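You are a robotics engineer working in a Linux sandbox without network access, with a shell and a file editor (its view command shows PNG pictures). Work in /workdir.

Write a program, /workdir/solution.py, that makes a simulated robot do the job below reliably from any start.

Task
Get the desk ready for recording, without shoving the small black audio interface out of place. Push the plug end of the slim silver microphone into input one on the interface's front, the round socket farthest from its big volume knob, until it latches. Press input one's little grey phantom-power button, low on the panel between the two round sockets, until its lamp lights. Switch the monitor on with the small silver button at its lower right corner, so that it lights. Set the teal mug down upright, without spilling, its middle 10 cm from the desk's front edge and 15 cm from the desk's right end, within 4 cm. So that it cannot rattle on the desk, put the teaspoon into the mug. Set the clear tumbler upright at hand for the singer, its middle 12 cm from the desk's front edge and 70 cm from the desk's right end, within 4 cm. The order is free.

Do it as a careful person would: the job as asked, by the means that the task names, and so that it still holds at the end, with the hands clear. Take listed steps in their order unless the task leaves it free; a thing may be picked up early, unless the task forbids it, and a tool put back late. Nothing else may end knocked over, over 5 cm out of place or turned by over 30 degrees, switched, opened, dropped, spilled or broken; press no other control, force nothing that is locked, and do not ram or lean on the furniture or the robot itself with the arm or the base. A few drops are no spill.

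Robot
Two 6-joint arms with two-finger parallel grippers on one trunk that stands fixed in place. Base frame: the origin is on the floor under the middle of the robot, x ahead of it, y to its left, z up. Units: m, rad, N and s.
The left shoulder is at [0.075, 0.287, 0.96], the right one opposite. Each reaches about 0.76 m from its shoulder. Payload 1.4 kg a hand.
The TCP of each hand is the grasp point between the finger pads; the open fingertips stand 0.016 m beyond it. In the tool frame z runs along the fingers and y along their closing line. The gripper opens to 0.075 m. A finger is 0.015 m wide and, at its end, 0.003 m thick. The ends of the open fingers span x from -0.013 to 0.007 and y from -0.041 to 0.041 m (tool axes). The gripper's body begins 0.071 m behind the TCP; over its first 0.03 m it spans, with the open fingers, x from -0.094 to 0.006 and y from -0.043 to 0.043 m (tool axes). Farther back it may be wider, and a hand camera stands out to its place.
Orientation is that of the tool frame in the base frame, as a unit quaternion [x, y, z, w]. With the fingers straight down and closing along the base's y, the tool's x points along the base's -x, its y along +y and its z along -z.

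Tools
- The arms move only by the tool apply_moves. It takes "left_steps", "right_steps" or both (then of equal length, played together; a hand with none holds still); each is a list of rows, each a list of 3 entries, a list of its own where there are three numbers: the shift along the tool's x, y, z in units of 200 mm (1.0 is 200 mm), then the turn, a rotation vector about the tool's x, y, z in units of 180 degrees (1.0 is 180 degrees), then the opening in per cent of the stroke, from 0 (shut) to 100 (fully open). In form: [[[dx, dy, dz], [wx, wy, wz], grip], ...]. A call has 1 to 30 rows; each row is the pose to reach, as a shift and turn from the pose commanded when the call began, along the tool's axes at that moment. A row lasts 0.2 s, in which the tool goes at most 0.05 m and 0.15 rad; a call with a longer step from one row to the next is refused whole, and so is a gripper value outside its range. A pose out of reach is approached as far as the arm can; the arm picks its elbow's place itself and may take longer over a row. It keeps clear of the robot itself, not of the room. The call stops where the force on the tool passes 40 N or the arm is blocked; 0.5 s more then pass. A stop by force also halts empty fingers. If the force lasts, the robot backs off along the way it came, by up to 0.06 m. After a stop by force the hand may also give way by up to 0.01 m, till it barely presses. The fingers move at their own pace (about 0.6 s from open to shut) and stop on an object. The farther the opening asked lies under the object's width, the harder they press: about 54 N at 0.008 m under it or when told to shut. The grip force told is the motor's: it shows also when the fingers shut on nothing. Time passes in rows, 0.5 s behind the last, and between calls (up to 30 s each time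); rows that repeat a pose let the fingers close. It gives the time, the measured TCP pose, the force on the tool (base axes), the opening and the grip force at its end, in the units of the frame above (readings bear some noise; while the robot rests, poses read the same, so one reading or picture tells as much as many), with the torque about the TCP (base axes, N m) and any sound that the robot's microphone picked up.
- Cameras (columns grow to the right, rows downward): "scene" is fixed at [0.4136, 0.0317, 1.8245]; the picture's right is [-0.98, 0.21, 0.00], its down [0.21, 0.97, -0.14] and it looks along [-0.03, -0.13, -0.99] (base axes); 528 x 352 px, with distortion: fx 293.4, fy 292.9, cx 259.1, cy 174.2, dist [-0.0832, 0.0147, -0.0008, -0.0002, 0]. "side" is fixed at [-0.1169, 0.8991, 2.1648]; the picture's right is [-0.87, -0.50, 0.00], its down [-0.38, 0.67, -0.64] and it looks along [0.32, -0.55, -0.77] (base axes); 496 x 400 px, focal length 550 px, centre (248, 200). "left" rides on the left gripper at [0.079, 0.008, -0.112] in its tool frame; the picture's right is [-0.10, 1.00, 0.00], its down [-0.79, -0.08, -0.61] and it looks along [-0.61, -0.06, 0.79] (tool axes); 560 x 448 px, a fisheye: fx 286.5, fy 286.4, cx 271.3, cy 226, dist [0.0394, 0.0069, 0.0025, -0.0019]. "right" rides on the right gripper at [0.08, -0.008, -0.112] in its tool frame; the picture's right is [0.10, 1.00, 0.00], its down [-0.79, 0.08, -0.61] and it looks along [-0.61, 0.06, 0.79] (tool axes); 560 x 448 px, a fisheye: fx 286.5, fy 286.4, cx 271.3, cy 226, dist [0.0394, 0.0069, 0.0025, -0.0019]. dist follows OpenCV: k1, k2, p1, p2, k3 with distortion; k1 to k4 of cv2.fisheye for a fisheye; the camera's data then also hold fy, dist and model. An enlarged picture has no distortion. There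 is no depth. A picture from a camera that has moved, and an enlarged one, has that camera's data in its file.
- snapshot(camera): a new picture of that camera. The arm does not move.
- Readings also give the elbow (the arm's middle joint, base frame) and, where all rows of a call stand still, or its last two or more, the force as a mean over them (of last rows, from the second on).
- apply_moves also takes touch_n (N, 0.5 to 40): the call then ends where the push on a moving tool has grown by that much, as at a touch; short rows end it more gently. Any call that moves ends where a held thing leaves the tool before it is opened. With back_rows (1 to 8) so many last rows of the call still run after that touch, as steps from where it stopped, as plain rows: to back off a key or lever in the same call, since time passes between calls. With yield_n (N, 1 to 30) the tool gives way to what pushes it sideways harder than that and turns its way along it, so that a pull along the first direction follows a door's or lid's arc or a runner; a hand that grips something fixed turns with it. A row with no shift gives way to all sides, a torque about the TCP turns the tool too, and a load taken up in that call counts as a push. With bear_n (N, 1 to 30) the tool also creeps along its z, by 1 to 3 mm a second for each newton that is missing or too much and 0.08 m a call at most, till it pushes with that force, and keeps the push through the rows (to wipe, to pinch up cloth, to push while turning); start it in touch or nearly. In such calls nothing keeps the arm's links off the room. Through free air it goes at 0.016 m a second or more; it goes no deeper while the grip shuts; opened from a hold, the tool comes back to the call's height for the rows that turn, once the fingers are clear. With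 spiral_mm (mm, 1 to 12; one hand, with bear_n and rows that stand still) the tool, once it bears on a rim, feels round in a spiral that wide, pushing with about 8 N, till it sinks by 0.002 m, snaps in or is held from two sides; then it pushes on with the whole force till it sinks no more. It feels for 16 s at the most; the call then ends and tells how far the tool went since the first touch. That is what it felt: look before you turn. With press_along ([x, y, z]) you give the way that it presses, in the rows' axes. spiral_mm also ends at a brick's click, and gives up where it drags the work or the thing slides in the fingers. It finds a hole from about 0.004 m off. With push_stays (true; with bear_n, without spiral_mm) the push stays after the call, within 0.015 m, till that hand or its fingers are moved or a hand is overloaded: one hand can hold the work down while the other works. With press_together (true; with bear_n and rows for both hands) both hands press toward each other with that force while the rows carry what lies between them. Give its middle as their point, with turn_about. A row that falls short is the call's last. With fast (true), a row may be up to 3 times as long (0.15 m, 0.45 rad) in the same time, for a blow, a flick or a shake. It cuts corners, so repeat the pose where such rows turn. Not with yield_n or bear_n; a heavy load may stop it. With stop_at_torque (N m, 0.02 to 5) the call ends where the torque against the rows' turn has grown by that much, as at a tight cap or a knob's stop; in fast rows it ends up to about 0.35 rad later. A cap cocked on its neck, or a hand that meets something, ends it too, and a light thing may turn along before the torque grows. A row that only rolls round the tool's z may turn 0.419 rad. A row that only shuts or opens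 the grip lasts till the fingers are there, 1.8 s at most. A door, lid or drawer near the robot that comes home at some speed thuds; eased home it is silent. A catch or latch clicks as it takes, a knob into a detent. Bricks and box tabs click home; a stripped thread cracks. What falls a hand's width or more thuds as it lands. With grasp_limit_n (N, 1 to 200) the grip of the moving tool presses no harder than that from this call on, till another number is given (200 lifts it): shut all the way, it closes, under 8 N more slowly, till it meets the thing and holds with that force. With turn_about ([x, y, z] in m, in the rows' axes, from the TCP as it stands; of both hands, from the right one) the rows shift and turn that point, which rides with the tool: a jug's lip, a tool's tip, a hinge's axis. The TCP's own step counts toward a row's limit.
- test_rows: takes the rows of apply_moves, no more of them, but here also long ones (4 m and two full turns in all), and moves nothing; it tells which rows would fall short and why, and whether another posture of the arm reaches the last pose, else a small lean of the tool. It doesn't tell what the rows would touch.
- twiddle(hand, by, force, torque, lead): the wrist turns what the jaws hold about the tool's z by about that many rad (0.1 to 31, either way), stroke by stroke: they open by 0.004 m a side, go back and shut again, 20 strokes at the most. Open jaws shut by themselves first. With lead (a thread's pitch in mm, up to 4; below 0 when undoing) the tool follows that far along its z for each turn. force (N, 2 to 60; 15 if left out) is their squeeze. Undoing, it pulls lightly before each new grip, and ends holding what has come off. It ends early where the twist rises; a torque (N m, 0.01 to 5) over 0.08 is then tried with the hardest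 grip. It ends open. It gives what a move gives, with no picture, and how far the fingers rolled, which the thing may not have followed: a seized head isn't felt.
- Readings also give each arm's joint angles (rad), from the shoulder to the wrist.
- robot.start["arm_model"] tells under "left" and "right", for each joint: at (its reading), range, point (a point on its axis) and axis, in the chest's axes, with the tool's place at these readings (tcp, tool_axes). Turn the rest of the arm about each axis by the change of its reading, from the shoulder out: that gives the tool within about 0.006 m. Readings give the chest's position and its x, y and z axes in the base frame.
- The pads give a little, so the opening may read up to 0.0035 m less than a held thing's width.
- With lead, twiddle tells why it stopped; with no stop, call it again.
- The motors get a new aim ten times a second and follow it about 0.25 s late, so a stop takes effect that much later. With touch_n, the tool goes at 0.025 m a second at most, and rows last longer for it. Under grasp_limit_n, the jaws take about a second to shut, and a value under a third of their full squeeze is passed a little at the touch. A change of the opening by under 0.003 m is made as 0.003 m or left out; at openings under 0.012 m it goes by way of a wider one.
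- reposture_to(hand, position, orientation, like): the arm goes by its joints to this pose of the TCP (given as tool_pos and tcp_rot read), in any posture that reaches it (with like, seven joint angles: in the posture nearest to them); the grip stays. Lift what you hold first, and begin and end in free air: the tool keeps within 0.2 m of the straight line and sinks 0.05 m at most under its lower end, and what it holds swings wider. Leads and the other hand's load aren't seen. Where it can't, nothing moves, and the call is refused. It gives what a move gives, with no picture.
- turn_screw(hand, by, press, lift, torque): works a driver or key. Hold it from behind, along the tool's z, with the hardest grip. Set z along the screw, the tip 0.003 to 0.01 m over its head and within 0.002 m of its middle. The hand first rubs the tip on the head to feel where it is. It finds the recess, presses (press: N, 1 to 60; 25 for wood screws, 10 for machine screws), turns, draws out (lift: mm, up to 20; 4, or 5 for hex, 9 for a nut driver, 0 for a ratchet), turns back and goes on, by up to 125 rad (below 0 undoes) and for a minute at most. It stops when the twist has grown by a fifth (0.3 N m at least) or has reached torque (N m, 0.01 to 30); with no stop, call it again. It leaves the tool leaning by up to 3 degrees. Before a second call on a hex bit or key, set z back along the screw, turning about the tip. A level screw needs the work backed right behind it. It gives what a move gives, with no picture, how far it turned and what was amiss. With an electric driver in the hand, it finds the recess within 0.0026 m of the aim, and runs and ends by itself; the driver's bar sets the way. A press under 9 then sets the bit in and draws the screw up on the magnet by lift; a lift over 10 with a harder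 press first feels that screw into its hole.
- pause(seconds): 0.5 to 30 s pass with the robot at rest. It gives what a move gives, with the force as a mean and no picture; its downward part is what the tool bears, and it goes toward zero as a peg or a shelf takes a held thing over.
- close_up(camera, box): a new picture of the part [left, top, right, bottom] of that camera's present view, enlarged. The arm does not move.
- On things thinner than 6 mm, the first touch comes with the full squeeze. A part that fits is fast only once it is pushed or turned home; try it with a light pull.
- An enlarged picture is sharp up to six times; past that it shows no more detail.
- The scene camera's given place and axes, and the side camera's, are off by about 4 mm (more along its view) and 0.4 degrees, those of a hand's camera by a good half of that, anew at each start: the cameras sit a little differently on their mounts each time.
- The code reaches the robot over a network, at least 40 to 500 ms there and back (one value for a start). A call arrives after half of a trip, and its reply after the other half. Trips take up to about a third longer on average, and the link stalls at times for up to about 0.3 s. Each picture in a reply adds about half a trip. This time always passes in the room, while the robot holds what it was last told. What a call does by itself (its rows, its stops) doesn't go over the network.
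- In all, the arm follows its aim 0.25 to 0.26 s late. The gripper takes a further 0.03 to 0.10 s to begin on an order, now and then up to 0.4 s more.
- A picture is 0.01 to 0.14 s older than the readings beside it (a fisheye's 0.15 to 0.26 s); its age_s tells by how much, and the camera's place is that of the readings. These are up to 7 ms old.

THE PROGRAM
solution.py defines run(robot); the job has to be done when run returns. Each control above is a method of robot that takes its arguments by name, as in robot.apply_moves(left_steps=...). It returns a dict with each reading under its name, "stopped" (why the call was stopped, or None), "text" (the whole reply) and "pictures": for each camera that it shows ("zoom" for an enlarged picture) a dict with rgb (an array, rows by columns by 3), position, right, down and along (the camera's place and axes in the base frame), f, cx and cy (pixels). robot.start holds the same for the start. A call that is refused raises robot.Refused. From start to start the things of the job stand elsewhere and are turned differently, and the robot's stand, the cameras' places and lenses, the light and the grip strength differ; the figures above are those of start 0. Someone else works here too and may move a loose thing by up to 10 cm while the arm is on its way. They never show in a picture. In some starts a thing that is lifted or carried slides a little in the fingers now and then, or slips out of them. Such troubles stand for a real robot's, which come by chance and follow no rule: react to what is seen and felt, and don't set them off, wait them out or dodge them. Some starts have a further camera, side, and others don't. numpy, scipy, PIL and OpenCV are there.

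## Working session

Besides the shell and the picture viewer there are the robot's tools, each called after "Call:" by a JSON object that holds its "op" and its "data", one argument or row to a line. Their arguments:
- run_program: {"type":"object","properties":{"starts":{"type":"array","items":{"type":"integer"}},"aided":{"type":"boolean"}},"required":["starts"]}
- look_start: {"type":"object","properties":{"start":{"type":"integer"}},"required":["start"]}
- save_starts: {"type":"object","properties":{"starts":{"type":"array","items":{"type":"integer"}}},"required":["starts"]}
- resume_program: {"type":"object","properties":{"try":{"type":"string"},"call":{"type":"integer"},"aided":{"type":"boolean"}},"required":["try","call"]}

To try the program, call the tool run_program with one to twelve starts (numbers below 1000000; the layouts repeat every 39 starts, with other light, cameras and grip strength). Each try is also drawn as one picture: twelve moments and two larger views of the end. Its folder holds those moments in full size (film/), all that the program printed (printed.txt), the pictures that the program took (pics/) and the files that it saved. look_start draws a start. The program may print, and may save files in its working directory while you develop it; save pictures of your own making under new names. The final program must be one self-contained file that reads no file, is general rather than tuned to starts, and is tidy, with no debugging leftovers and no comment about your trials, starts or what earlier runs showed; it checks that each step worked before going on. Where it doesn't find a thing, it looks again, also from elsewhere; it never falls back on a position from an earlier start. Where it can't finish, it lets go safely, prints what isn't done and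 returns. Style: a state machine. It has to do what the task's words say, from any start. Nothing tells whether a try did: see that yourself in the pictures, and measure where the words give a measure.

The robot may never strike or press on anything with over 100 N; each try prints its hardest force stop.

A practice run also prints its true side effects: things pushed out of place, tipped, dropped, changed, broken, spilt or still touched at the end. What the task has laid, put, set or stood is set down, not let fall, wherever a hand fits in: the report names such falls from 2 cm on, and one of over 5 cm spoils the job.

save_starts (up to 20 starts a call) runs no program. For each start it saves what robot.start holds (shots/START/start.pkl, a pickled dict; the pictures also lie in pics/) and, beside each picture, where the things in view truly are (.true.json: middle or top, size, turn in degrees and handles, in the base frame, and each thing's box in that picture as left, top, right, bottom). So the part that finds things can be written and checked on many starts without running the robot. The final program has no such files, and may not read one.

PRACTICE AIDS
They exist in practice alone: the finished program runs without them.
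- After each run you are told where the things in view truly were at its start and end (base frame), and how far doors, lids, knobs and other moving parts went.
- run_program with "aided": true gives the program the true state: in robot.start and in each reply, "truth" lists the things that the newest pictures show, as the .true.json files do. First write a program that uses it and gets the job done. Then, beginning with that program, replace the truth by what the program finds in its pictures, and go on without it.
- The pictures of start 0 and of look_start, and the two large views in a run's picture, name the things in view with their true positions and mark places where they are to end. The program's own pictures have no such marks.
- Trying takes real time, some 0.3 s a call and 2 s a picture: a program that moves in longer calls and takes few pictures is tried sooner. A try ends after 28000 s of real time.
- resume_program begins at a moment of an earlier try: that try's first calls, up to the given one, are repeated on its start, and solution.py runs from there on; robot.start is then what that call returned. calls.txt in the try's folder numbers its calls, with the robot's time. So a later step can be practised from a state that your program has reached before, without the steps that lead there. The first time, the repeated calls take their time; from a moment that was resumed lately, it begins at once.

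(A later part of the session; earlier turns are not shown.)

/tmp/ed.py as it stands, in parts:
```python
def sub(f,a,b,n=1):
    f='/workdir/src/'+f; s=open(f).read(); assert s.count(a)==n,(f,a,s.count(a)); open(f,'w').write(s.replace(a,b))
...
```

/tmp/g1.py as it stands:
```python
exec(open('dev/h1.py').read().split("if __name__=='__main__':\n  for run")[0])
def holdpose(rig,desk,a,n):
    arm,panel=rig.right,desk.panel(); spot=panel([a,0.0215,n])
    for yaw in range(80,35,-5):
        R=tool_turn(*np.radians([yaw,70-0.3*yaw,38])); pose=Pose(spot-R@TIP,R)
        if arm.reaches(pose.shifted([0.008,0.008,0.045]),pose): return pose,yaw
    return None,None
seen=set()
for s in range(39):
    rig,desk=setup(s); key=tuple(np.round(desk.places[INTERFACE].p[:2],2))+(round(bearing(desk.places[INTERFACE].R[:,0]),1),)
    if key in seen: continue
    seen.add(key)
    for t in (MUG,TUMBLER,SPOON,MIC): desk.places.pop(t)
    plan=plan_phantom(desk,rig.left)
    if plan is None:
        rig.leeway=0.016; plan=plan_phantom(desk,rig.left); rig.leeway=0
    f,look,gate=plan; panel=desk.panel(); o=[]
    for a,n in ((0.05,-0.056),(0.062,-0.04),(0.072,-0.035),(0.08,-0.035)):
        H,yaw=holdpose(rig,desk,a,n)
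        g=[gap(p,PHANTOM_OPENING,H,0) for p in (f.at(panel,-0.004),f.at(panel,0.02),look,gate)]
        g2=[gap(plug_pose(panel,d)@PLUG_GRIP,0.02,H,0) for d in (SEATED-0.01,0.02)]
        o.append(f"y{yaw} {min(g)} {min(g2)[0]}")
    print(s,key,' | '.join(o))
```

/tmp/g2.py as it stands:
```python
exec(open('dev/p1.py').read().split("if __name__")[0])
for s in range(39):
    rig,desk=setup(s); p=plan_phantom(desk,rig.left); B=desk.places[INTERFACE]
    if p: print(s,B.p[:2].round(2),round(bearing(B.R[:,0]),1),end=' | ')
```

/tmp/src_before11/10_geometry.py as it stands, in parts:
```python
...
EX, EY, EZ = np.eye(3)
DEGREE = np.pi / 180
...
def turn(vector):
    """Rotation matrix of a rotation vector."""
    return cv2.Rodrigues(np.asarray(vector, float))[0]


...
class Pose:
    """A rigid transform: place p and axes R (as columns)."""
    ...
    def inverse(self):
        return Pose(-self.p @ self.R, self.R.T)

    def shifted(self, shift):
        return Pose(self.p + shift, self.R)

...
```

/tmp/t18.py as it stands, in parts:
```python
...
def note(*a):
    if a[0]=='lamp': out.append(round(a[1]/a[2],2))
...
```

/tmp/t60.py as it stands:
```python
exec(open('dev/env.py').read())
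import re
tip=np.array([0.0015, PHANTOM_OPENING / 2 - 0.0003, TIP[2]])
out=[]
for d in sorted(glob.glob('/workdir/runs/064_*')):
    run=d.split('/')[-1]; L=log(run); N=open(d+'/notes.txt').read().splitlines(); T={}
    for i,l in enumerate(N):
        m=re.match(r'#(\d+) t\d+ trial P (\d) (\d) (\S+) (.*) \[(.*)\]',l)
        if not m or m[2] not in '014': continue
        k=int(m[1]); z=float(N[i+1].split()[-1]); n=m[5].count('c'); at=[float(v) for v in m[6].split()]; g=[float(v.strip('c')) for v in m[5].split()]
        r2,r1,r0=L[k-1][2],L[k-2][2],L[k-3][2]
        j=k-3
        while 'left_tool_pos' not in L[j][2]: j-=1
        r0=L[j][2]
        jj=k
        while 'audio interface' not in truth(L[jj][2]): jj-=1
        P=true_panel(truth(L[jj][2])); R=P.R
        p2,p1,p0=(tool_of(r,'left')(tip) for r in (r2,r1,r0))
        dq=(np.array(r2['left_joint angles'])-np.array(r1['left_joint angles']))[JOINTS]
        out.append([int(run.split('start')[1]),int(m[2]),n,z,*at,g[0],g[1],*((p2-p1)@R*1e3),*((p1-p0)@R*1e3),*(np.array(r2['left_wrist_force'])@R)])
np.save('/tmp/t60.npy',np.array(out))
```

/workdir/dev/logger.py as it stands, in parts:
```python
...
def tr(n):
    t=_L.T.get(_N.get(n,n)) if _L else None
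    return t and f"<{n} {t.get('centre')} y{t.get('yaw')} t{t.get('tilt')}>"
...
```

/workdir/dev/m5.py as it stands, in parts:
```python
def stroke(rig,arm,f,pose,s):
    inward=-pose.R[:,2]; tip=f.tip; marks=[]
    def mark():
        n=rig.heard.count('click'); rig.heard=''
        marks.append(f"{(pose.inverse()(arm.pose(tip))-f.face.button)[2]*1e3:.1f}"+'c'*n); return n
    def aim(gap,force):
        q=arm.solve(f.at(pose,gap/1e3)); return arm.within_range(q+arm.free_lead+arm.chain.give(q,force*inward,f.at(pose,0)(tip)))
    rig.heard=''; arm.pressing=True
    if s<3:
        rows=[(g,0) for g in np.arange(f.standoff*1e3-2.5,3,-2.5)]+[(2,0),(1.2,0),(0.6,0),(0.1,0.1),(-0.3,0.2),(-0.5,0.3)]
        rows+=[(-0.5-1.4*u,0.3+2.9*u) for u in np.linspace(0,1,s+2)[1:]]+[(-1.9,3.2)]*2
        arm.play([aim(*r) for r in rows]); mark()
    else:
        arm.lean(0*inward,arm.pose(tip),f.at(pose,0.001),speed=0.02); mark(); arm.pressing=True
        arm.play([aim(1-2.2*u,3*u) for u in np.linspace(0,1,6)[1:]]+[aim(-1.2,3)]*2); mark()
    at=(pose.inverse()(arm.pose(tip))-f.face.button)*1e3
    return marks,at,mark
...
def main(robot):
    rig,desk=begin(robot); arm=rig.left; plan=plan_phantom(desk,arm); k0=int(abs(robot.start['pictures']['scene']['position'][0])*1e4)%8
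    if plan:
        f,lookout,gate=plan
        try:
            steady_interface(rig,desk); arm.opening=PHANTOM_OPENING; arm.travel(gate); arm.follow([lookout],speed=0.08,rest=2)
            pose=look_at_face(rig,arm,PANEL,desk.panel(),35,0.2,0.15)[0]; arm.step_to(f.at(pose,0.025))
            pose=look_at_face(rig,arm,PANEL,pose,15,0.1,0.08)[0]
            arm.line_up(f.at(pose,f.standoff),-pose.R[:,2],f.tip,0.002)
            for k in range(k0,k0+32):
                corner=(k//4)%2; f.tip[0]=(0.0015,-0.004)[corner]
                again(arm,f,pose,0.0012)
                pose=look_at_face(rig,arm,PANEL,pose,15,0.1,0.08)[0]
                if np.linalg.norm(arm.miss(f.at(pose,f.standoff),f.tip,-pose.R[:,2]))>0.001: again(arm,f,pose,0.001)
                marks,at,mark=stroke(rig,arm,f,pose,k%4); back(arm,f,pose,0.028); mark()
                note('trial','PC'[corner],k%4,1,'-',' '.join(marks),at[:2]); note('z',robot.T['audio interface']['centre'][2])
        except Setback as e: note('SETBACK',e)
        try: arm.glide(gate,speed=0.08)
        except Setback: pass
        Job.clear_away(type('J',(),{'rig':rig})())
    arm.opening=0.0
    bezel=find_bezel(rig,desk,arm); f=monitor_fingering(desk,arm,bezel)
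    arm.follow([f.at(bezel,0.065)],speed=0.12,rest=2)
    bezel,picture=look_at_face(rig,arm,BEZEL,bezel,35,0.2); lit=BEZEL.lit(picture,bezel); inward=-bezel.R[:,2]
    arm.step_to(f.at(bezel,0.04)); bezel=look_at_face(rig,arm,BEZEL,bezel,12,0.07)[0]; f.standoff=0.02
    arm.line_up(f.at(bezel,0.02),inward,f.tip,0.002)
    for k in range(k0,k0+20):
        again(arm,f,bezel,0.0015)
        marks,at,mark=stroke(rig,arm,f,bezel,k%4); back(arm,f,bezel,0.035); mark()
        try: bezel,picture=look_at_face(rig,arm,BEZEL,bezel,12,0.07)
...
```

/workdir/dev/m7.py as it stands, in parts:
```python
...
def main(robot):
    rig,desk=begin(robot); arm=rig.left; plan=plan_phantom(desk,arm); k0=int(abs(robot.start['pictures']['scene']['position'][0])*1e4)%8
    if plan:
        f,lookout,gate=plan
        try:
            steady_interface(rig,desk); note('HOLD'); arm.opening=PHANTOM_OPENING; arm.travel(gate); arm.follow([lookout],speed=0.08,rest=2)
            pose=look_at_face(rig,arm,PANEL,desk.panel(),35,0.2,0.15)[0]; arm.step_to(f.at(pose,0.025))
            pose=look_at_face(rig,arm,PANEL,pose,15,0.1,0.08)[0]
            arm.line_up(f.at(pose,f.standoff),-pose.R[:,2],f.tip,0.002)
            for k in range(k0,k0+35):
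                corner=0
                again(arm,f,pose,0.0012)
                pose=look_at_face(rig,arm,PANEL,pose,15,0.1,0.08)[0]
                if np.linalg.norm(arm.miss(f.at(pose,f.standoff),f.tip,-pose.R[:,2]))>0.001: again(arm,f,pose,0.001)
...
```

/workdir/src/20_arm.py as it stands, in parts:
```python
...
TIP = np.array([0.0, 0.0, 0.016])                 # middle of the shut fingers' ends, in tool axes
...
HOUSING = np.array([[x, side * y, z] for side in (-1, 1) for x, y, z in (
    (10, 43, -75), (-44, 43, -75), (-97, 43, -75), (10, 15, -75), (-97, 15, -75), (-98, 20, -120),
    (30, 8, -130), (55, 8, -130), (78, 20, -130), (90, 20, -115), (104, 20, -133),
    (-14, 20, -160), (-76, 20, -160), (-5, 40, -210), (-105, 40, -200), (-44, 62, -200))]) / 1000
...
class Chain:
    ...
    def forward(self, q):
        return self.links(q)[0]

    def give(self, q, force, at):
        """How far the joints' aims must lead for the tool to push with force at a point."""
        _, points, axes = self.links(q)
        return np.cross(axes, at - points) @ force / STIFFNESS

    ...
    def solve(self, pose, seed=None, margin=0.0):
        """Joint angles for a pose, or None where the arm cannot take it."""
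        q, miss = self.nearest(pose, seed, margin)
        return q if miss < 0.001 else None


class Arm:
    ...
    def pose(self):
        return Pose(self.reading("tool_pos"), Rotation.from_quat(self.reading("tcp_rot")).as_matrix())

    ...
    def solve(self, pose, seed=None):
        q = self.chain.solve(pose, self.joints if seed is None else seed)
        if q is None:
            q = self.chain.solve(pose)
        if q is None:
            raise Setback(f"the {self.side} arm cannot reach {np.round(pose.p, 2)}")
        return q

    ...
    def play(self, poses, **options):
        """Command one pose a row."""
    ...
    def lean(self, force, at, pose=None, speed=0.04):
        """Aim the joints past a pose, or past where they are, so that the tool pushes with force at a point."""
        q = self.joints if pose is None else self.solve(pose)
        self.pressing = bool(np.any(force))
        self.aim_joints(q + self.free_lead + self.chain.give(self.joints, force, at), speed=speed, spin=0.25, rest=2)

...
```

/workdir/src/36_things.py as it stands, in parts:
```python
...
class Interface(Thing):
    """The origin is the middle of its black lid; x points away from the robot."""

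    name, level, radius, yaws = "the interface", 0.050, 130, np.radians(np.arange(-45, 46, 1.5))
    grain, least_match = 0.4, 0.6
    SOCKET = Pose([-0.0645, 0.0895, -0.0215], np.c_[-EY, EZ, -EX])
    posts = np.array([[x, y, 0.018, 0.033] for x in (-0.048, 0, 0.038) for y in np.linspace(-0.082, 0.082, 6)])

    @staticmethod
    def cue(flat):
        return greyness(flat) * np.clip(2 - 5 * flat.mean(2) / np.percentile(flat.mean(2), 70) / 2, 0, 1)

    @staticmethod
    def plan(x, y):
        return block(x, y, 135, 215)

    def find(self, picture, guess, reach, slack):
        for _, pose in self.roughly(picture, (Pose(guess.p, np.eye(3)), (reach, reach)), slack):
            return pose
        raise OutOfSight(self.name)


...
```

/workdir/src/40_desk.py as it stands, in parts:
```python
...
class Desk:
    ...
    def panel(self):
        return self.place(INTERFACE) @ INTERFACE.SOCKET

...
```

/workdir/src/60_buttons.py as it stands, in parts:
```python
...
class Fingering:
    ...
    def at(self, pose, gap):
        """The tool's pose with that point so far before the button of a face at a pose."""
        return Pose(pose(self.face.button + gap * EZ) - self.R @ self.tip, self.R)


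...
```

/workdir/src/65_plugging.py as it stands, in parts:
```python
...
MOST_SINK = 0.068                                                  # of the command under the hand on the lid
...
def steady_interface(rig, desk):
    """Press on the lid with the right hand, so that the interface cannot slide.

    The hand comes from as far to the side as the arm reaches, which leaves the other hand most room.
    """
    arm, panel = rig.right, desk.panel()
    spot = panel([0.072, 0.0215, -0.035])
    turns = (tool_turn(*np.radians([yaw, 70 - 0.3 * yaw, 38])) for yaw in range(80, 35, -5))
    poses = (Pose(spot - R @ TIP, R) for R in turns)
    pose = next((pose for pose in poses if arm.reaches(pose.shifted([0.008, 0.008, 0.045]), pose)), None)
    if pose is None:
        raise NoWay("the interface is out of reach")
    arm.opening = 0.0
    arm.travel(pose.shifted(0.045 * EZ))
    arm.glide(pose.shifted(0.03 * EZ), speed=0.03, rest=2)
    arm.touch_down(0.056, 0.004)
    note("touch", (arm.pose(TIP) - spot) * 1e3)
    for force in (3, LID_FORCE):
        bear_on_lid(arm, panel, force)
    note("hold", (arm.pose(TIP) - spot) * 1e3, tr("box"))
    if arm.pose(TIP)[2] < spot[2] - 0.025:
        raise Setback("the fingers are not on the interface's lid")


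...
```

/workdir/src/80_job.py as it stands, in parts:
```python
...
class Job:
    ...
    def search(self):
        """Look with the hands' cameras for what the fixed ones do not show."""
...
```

```bash
cd /workdir; python3 - <<'E'
import re,glob,numpy as np
for run,styles in (('061','3'),('064','014'),('064','23')):
  for kind in ('PC','M'):
    rows=[]
    for d in sorted(glob.glob(f'/workdir/runs/{run}_*')):
        for l in open(d+'/notes.txt'):
            m=re.search(r'trial (\w) (\d) (\d) (\S+) (.*) \[(.*)\]',l)
            if m and m[1] in kind and m[2] in styles:
                g=[float(v.strip('c')) for v in m[5].split()]; n=m[5].count('c'); rows.append((g[0],g[1],n>1,(n==1 and m[4]=='MISS'),n==0))
    G=np.array(rows); e=[-5,0.2,0.5,0.8,1.1,1.5,5]
    print(run,styles,kind,[f"{a}: {int(G[k,2].sum())}+{int(G[k,3].sum())}/{k.sum()}" for a,b in zip(e,e[1:]) for k in [(G[:,0]>=a)&(G[:,0]<b)]])
E
```

```text
061 3 PC ['-5: 0+0/4', '0.2: 1+0/8', '0.5: 3+0/24', '0.8: 3+0/25', '1.1: 1+0/14', '1.5: 1+0/5']
061 3 M ['-5: 0+0/1', '0.2: 0+0/2', '0.5: 1+1/9', '0.8: 0+1/7', '1.1: 3+0/15', '1.5: 1+0/11']
064 014 PC ['-5: 0+0/18', '0.2: 0+0/25', '0.5: 5+0/58', '0.8: 7+0/57', '1.1: 7+0/54', '1.5: 5+0/40']
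064 014 M ['-5: 0+1/5', '0.2: 1+0/11', '0.5: 0+0/14', '0.8: 2+0/15', '1.1: 1+1/17', '1.5: 0+2/10']
064 23 PC ['-5: 1+0/14', '0.2: 3+0/16', '0.5: 6+0/32', '0.8: 8+0/38', '1.1: 9+0/35', '1.5: 8+0/33']
064 23 M ['-5: 0+0/1', '0.2: 0+1/6', '0.5: 2+1/8', '0.8: 3+1/17', '1.1: 1+0/8', '1.5: 1+0/8']
```

```bash
cd /workdir; sed -i 's/\*(np.array(r2\[.left_wrist_force.\])@R)\])/*(np.array(r2["left_wrist_force"])@R),*(JQ(r2)-JQ(r1))*1e3,*(JQ(r1)-JQ(r0))*1e3,*((np.array(r2["left_wrist_force"])-r1["left_wrist_force"])@R)])/' /tmp/t60.py; sed -i 's/^out=\[\]/out=[]\ndef JQ(r): return CH.solve(tool_of(r,"left"),np.array(r["left_joint angles"])[JOINTS])/' /tmp/t60.py; sed -i 's/L=log(run); N=/L=log(run); CH=Rig(type("R",(),{"start":L[0][2]})).left.chain; N=/' /tmp/t60.py; python3 /tmp/t60.py; python3 - <<'E'
import numpy as np
np.set_printoptions(precision=1,suppress=True,linewidth=200)
G=np.load('/tmp/t60.npy'); names='start style n z a b g0 g1 da db dn pa pb pn fa fb fn q0 q1 q2 q3 q4 q5 p0 p1 p2 p3 p4 p5 dfa dfb dfn'.split(); y=G[:,2]>1
C=G.copy()
for s in np.unique(G[:,0]): C[G[:,0]==s]-=G[G[:,0]==s].mean(0)
for i in range(17,len(names)):
    t=lambda X:(X[y,i].mean()-X[~y,i].mean())/X[:,i].std()*np.sqrt(y.sum())
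    print(names[i],'dbl %.2f single %.2f sd %.2f t %.1f within %.1f'%(G[y,i].mean(),G[~y,i].mean(),G[:,i].std(),t(G),t(C)))
for i in (8,): print(np.sort(G[y,i]),np.percentile(G[~y,i],[1,5,10,25,50,75,95]))
E
```

```text
q0 dbl -8.21 single -6.70 sd 2.01 t -3.7 within -3.3
q1 dbl 1.50 single 2.86 sd 3.08 t -2.2 within -1.1
q2 dbl -7.20 single -7.36 sd 2.93 t 0.3 within 0.1
q3 dbl 4.46 single 1.86 sd 6.13 t 2.1 within 1.4
q4 dbl -1.92 single -2.93 sd 4.92 t 1.0 within 1.9
q5 dbl -3.71 single -4.62 sd 3.18 t 1.4 within 1.7
p0 dbl -22.62 single -22.75 sd 5.19 t 0.1 within 1.0
p1 dbl 8.05 single 9.66 sd 6.09 t -1.3 within -0.1
p2 dbl -36.83 single -37.64 sd 8.07 t 0.5 within 1.6
p3 dbl 22.43 single 18.57 sd 12.94 t 1.5 within 0.8
p4 dbl -20.09 single -20.06 sd 6.70 t -0.0 within 0.7
p5 dbl -12.56 single -12.36 sd 6.13 t -0.2 within -0.4
dfa dbl 0.14 single -0.20 sd 0.95 t 1.7 within 1.6
dfb dbl -0.56 single -0.23 sd 1.26 t -1.3 within -1.8
dfn dbl 2.15 single 2.72 sd 1.06 t -2.6 within -2.4
[-5.4 -4.7 -2.7 -2.7 -2.4 -2.2 -2.1 -2.1 -1.9 -1.8 -1.6 -1.6 -1.6 -1.6 -1.6 -1.6 -1.5 -1.5 -1.4 -1.4 -1.4 -1.1 -0.7 -0.6] [-2.9 -2.3 -2.  -1.5 -1.1 -0.8 -0.4]
```

```bash
cd /workdir; sed -n 1,191p src/30_faces.py
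```

```text
# ---------------------------------------------------------------- flat faces with controls
# A face's axes: x to the right, y up, z out of it. Its marks are given in millimetres.

GRAIN = 5.0                                       # pixels a millimetre in a mark's stamp


def lattice(half_width, half_height, grain):
    """Millimetre coordinates of a patch's pixels, top row first."""
    x, y = (np.arange(-round(h * grain), round(h * grain) + 1) / grain for h in (half_width, half_height))
    return np.meshgrid(x, -y)


def flattened(picture, plane, half_width, half_height, grain, layer=None):
    """What the picture shows on a plane's x-y axes, and where it shows anything."""
    x, y = lattice(half_width, half_height, grain)
    pixels = picture.pixel(plane(np.stack([x, y, 0 * x], -1) / 1000))
    return picture.sample(pixels, layer), picture.holds(pixels)


def best_match(image, stamp):
    """Score of a stamp's best place in an image, and that place (right, up) from the middle."""
    scores = cv2.matchTemplate(image, stamp, cv2.TM_CCOEFF_NORMED)
    _, score, _, (col, row) = cv2.minMaxLoc(scores)
    if not (0 < row < scores.shape[0] - 1 and 0 < col < scores.shape[1] - 1):
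        return 0.0, np.zeros(2)
    across, down = scores[row, col - 1:col + 2], scores[row - 1:row + 2, col]
    fine = [0.5 * (s[0] - s[2]) / min(s[0] - 2 * s[1] + s[2], -1e-6) for s in (across, down)]
    return score, (np.array([col, row]) + fine - (np.array(scores.shape[::-1]) - 1) / 2) * [1, -1]


def lettering(text, width, height):
    ink = cv2.putText(np.zeros((90, 500), np.uint8), text, (10, 60), cv2.FONT_HERSHEY_SIMPLEX, 1.5, 255, 7)
    left, top, w, h = cv2.boundingRect(ink)
    x, y = lattice(width / 2 + 1, height / 2 + 1, GRAIN)
    cols, rows = left + (w - 1) * (0.5 + x / width), top + (h - 1) * (0.5 - y / height)
    soft = cv2.GaussianBlur(ink.astype(np.float32) / 255, (0, 0), 3.0)
    return cv2.remap(soft, cols.astype(np.float32), rows.astype(np.float32), cv2.INTER_LINEAR)


def drawn(half_width, half_height, shade, grain=GRAIN):
    """A stamp from a function of x and y."""
    shape = lattice(half_width, half_height, grain)[0].shape
    x, y = ((np.arange(3 * n) - (3 * n - 1) / 2) / (3 * grain) for n in shape[::-1])
    fine = cv2.GaussianBlur(shade(*np.meshgrid(x, -y)).astype(np.float32), (0, 0), 3.0)
    return cv2.resize(fine, shape[::-1], interpolation=cv2.INTER_AREA)


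def block(x, y, width, height):
    return (np.abs(x) < width / 2) & (np.abs(y) < height / 2)


class Face:
    """Finds a flat face by its marks. Subclasses give name, marks, enough (of them), middle, sketch and ink."""

    SKETCH_GRAIN = 1.5

    def roughly(self, picture, guess, reach, scales, spins):
        """Slide, spin and scale the face's sketch over the picture; the likeliest poses, best first."""
        grain, middle = self.SKETCH_GRAIN, np.array(self.middle) / 1000
        half = np.array(self.sketch.shape[::-1]) / 2 / grain + reach
        flat, seen = flattened(picture, guess.shifted(guess.R @ middle), *half, grain)
        ink = cv2.GaussianBlur(self.ink(flat).astype(np.float32) * seen, (0, 0), 1.2)
        ink += 4 * (np.indices(ink.shape).sum(0) % 2)          # keeps blank parts from matching anything
        centre, trials = (np.array(ink.shape[::-1]) - 1) / 2, []
        for spin, scale in product(spins, scales):
            warp = cv2.getRotationMatrix2D(tuple(centre), -spin / DEGREE, 1 / scale)
            warped = cv2.warpAffine(ink, warp, ink.shape[::-1], borderMode=cv2.BORDER_REFLECT)
            score, place = best_match(warped, self.sketch)
            trials.append((score, spin, scale, *place))
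        for _, spin, scale, right, up in sorted(trials, reverse=True)[:6]:
            R = guess.R @ turn(EZ * spin)
            apparent = guess(middle) + R @ [right, up, 0] * scale / grain / 1000
            yield Pose(picture.pose.p + (apparent - picture.pose.p) / scale - R @ middle, R)

    def sightings(self, picture, pose, reach):
        """The marks that the picture shows near where they should be, with their pixels."""
        grey = np.sqrt(picture.rgb.min(2).astype(np.float32))
        found = {}
        for name, (place, stamp) in self.marks.items():
            plane = Pose(pose(np.array(place) / 1000), pose.R)
            half = (np.array(stamp.shape[::-1]) - 1) / 2 / GRAIN + reach
            patch, seen = flattened(picture, plane, *half, GRAIN, grey)
            score, offset = best_match(patch, stamp)
            if score > 0.62 and seen.mean() > 0.9 and patch.std() > 0.4:
                found[name] = picture.pixel(plane(np.r_[offset / GRAIN / 1000, 0]))
        return found

    def exactly(self, picture, pose, axes, play):
        """Refine a pose that is good to a few millimetres; None if the marks do not bear it out."""
        for reach in (4.0, 2.0, 1.2):
            found = self.sightings(picture, pose, reach)
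            if len(found) < self.enough:
                return None
            places = np.array([self.marks[name][0] for name in found]) / 1000
            pixels = np.array(list(found.values()))
            per_mm = picture.focal[0] / np.linalg.norm(pose.p - picture.pose.p) / 1000

            def misses(change):
                moved = pose.nudged(change)
                off = (picture.pixel(moved(places)) - pixels) / max(0.1 * per_mm, 0.3)
                return np.r_[(off / (1 + off ** 2) ** 0.25).ravel(), turn_of(moved.R @ axes.T) / play]

            change = least_squares(misses, np.zeros(6), x_scale=[1e-3] * 3 + [0.02] * 3).x
            good = np.linalg.norm(misses(change)[:-3].reshape(-1, 2), axis=1) < 2
            pose = pose.nudged(change)
        return pose if good.sum() >= self.enough and np.ptp(places[good, 0]) > 0.03 else None

    def find(self, picture, guess, reach=25, spread=0.15, play=0.05):
        """The face's pose; the guess may be off by reach (mm), spread (of its distance) and play (rad)."""
        scales = np.exp(np.linspace(-spread, spread, 2 * int(np.ceil(spread / 0.07)) + 1))
        steps = round((0.1 + 1.4 * play) / (3 * DEGREE))
        for rough in self.roughly(picture, guess, reach, scales, np.arange(-steps, steps + 1) * 3 * DEGREE):
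            pose = self.exactly(picture, rough, guess.R, play)
            if pose is not None:
                return pose
        raise OutOfSight(self.name)


class Panel(Face):
    """The interface's front. The origin is the middle of socket one."""

    name = "the interface's panel"
    middle, extent, enough = (40, 0, 0), 0.055, 4
    button = np.array([0.0210, -0.0093, 0.0024])
    rim = np.array([0.0, 0.0, 0.0011])

    def __init__(self):
        self.marks = {"maker": ((83.78, -13.73, 0), lettering("Ampelvo", 18.0, 4.0)),
                      "mix": ((82.83, -4.28, 0), lettering("MIX", 6.6, 2.6))}
        for number, a in ((1, 0.0), (2, 43.0)):
            self.marks.update({
                f"mic {number}": ((a - 7.44, -16.32, 0), lettering("MIC", 7.1, 2.7)),
                f"line {number}": ((a + 4.86, -16.35, 0), lettering(f"LINE {number}", 11.2, 2.7)),
                f"volts {number}": ((a + 19.72, -16.39, 0), lettering("48V", 6.7, 2.7)),
                f"gain {number}": ((a + 19.83, 17.03, 0), lettering("GAIN", 8.0, 2.6)),
                f"button {number}": ((a + 21.04, -9.33, 2.4), drawn(5.5, 4, lambda x, y: block(x, y, 8, 5))),
                f"tab {number}": ((a + 0.08, 16.28, 5.7), drawn(6, 5, lambda x, y: block(x, y, 8.6, 7))),
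                f"socket {number}": ((a, 3.0, 1.1), drawn(10, 7, lambda x, y: np.hypot(x, y + 3) > 8.8))})
        self.sketch = drawn(60, 21, self.print_at, self.SKETCH_GRAIN)

    def print_at(self, x, y):
        flat = [(place, np.array(stamp.shape[::-1]) / GRAIN - 2.5) for place, stamp in self.marks.values()
                if place[2] == 0 or place[2] == 1000 * self.button[2]]
        return sum(block(x + self.middle[0] - place[0], y - place[1], *size) for place, size in flat)

    @staticmethod
    def ink(flat):
        return cv2.morphologyEx(flat.min(2), cv2.MORPH_TOPHAT, np.ones((11, 11), np.uint8))


class Bezel(Face):
    """The right end of the monitor's pale lower rim. The origin is the foot of its button."""

    name = "the monitor's button"
    middle, extent, enough = (5, 0, 0), 0.042, 3
    button = np.array([0.0, 0.0, 0.0028])
    lamp = np.array([-0.0233, -0.0008, 0.0])
    curl = -11 * DEGREE                           # the screen is curved, so its end faces inward

    def __init__(self):
        self.marks = {"button": ((0, 0, 1.7), drawn(7.5, 5, lambda x, y: ~block(x, y, 10.4, 6.8))),
                      "lamp": ((-23.3, -0.8, 0), drawn(3.5, 3.5, lambda x, y: np.hypot(x, y) > 1.5)),
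                      "lit lamp": ((-23.3, -0.8, 0), drawn(3.5, 3.5, lambda x, y: np.hypot(x, y) < 1.5)),
                      "upper corner": ((41.76, 5.9, 0), drawn(2, 2, lambda x, y: (x < 0) & (y < 0))),
                      "lower corner": ((41.76, -6.1, 0), drawn(2, 2, lambda x, y: (x < 0) & (y > 0)))}
        self.sketch = drawn(44, 12, self.shade_at, self.SKETCH_GRAIN)

    def shade_at(self, x, y):
        x = x + self.middle[0]
        return ((x < 42) & (np.abs(y) < 6)) - 0.8 * block(x, y, 11, 7) - 0.8 * (np.hypot(x + 23, y + 1) < 1.5)

    @staticmethod
    def ink(flat):
        return flat.min(2)

    def find(self, picture, guess, *doubts):
        """Its few marks give the place well but the turn poorly, so it keeps the turn of the guess."""
        return Pose(super().find(picture, guess, *doubts).p, guess.R)

    def lit(self, picture, pose):
        """Whether the lamp is lit. When off, it is a dot much darker than the rim on both sides of it."""
        green = flattened(picture, pose.shifted(pose.R @ self.lamp), 6.0, 3.0, GRAIN)[0][..., 1]
        green, step = cv2.blur(green, (5, 5)).astype(float), round(3 * GRAIN)
        darker = np.minimum(green[:, :-2 * step], green[:, 2 * step:]) - green[:, step:-step]
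        note("lamp", darker.max(), np.percentile(green, 70))
        return bool(darker.max() < 0.3 * np.percentile(green, 70))


PANEL, BEZEL = Panel(), Bezel()
```

```bash
cd /workdir; python3 - <<'E'
s=open('/tmp/g1.py').read()
s=s.replace("seen=set()","seen=set(); Interface.SOCKET=Pose([-0.065,0.0895,-0.007],turn(EY*0.157)@np.c_[-EY,EZ,-EX])")
s=s.replace("((0.05,-0.056),(0.062,-0.04),(0.072,-0.035),(0.08,-0.035))","((0.06,-0.102),(0.075,-0.1))")
s=s.replace("range(80,35,-5)","range(80,15,-5)")
s=s.replace("""o.append(f"y{yaw} {min(g)} {min(g2)[0]}")""","""q=rig.right.chain.solve(H); ch=rig.right.chain; sink=(ch.forward(q).p-ch.forward(q+ch.give(q,-EZ,H(TIP))).p)[2]
        o.append(f"y{yaw} {min(g)[0]} {min(g2)[0]} F{MOST_SINK/sink:.1f} low{(H(HOUSING)[:,2].min()-0.728)*1e3:.0f} x{H(HOUSING)[:,0].max()-desk.corner.p[0]:.2f}")""")
s=s.replace("print(s,key,","print(s,*key,")
open('/tmp/g3.py','w').write(s)
E
python3 /tmp/g3.py
```

```text
0 0.56 -0.06 0.1 y70 75 68 F10.0 low71 x0.41 | y70 85 78 F10.3 low72 x0.41
1 0.56 -0.11 0.2 y75 75 67 F11.2 low75 x0.42 | y75 85 76 F11.5 low76 x0.42
2 0.6 -0.11 0.1 y60 66 62 F9.0 low63 x0.40 | y60 78 72 F9.2 low64 x0.40
5 0.56 -0.06 0.2 y70 70 64 F10.0 low71 x0.41 | y70 82 74 F10.3 low72 x0.41
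6 0.6 -0.06 0.1 y55 61 58 F8.1 low59 x0.39 | y60 78 72 F8.6 low64 x0.40
8 0.56 -0.11 0.1 y75 78 71 F11.3 low75 x0.42 | y75 88 80 F11.5 low76 x0.42
9 0.5 -0.06 0.1 y80 77 74 F12.1 low79 x0.42 | y80 86 83 F12.4 low80 x0.42
10 0.5 -0.01 0.1 y80 77 74 F10.9 low79 x0.42 | y80 86 83 F11.3 low80 x0.42
11 0.66 -0.06 0.1 y40 45 44 F6.5 low47 x0.36 | y40 57 56 F6.6 low47 x0.36
18 0.6 -0.01 0.1 y50 56 54 F7.1 low55 x0.38 | y55 73 69 F7.6 low60 x0.39
20 0.51 -0.06 0.2 y80 73 70 F12.1 low79 x0.42 | y80 82 79 F12.4 low80 x0.42
28 0.61 -0.06 0.2 y55 56 52 F8.0 low59 x0.39 | y60 73 68 F8.6 low64 x0.40
30 0.56 -0.01 0.1 y65 71 65 F8.9 low67 x0.40 | y70 85 78 F9.5 low72 x0.41
34 0.61 -0.11 0.2 y60 61 56 F9.0 low63 x0.40 | y60 73 68 F9.2 low64 x0.40
```

View /workdir/start0/pics/000_side.png

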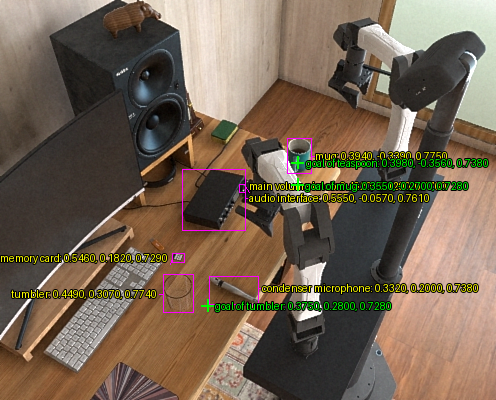

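```bash
cd /workdir; cp -r src /tmp/src_ctx15a; cat > /tmp/e2.py <<'E'
exec(open('/tmp/ed.py').read())
sub('65_plugging.py','spot = panel([0.072, 0.0215, -0.035])','spot = panel([0.06, 0.0215, -0.102])')
sub('65_plugging.py','range(80, 35, -5)','range(80, 25, -5)')
sub('36_things.py','SOCKET = Pose([-0.0645, 0.0895, -0.0215], np.c_[-EY, EZ, -EX])','SOCKET = Pose([-0.065, 0.0895, -0.007], turn(EY * 9 * DEGREE) @ np.c_[-EY, EZ, -EX])')
E
python3 /tmp/e2.py
python3 - <<'E'
s=open('/workdir/dev/m5.py').read()
a=s.index("    if s<3:"); b=s.index("    at=(pose.inverse()")
s=s[:a]+'''    U=lambda n: np.linspace(0,1,n+1)[1:]
    def go(rows): arm.pressing=True; arm.play(rows+rows[-1:]*2); return mark()
    if s==5:
        mark(); n=go([aim(g,0) for g in (10,7.5,5.5,4,3,2.3,1.7,1.2,0.8,0.4,0.1,-0.2)]+[aim(-0.2-u,3*u) for u in U(10)])
    else:
        arm.lean(0*inward,arm.pose(tip),f.at(pose,-0.0002 if s==1 else 0.001),speed=0.02); n=mark()
        if s==0: n+=go([aim(1-2.2*u,3*u) for u in U(10)])
        if s==1: n+=go([aim(-0.2-u,3*u) for u in U(10)])
        if s==2:
            n+=go([aim(1-1.7*u,1.8*u) for u in U(8)])
            if not n: n+=go([aim(-0.7-0.25*u,1.8+0.6*u) for u in U(3)])
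            if not n: n+=go([aim(-0.95-0.25*u,2.4+0.6*u) for u in U(3)])
        if s==3:
            n+=go([aim(1-4.5*u,0) for u in U(10)])
            if not n: n+=go([aim(-3.5-u,0) for u in U(3)])
            if not n: n+=go([aim(-4.5-u,0) for u in U(3)])
        if s==4: n+=go([aim(1-2.2*u,3*u).shifted((0.0015*u)*pose.R[:,0]) for u in U(10)])
'''+s[b:]
s=s.replace("for k in range(k0,k0+32):\n                corner=(k//4)%2; f.tip[0]=(0.0015,-0.004)[corner]","for k in range(k0,k0+78):\n                corner=0")
s=s.replace("k%4","k%6")
s=s.replace("steady_interface(rig,desk);","steady_interface(rig,desk); note('HOLD');")
s=s.replace("note('z',robot.T['audio interface']['centre'][2])","note('z',tr('box'),robot.T['audio interface']['centre'][2])")
s=s[:s.index("    arm.opening=0.0\n")]
open('/workdir/dev/m8.py','w').write(s)
E
tools/mk.sh dev/m8.py; tail -22 dev/m8.py; python3 /tmp/g2.py | tr '|' '\n' | wc -l
```

```text
    try: arm.line_up(f.at(pose,f.standoff),-pose.R[:,2],f.tip,tol)
    finally: del arm.hanging_lead
def main(robot):
    rig,desk=begin(robot); arm=rig.left; plan=plan_phantom(desk,arm); k0=int(abs(robot.start['pictures']['scene']['position'][0])*1e4)%8
    if plan:
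        f,lookout,gate=plan
        try:
            steady_interface(rig,desk); note('HOLD'); arm.opening=PHANTOM_OPENING; arm.travel(gate); arm.follow([lookout],speed=0.08,rest=2)
            pose=look_at_face(rig,arm,PANEL,desk.panel(),35,0.2,0.15)[0]; arm.step_to(f.at(pose,0.025))
            pose=look_at_face(rig,arm,PANEL,pose,15,0.1,0.08)[0]
            arm.line_up(f.at(pose,f.standoff),-pose.R[:,2],f.tip,0.002)
            for k in range(k0,k0+78):
                corner=0
                again(arm,f,pose,0.0012)
                pose=look_at_face(rig,arm,PANEL,pose,15,0.1,0.08)[0]
                if np.linalg.norm(arm.miss(f.at(pose,f.standoff),f.tip,-pose.R[:,2]))>0.001: again(arm,f,pose,0.001)
                marks,at,mark=stroke(rig,arm,f,pose,k%6); back(arm,f,pose,0.028); mark()
                note('trial','PC'[corner],k%6,1,'-',' '.join(marks),at[:2]); note('z',tr('box'),robot.T['audio interface']['centre'][2])
        except Setback as e: note('SETBACK',e)
        try: arm.glide(gate,speed=0.08)
        except Setback: pass
        Job.clear_away(type('J',(),{'rig':rig})())
39
```

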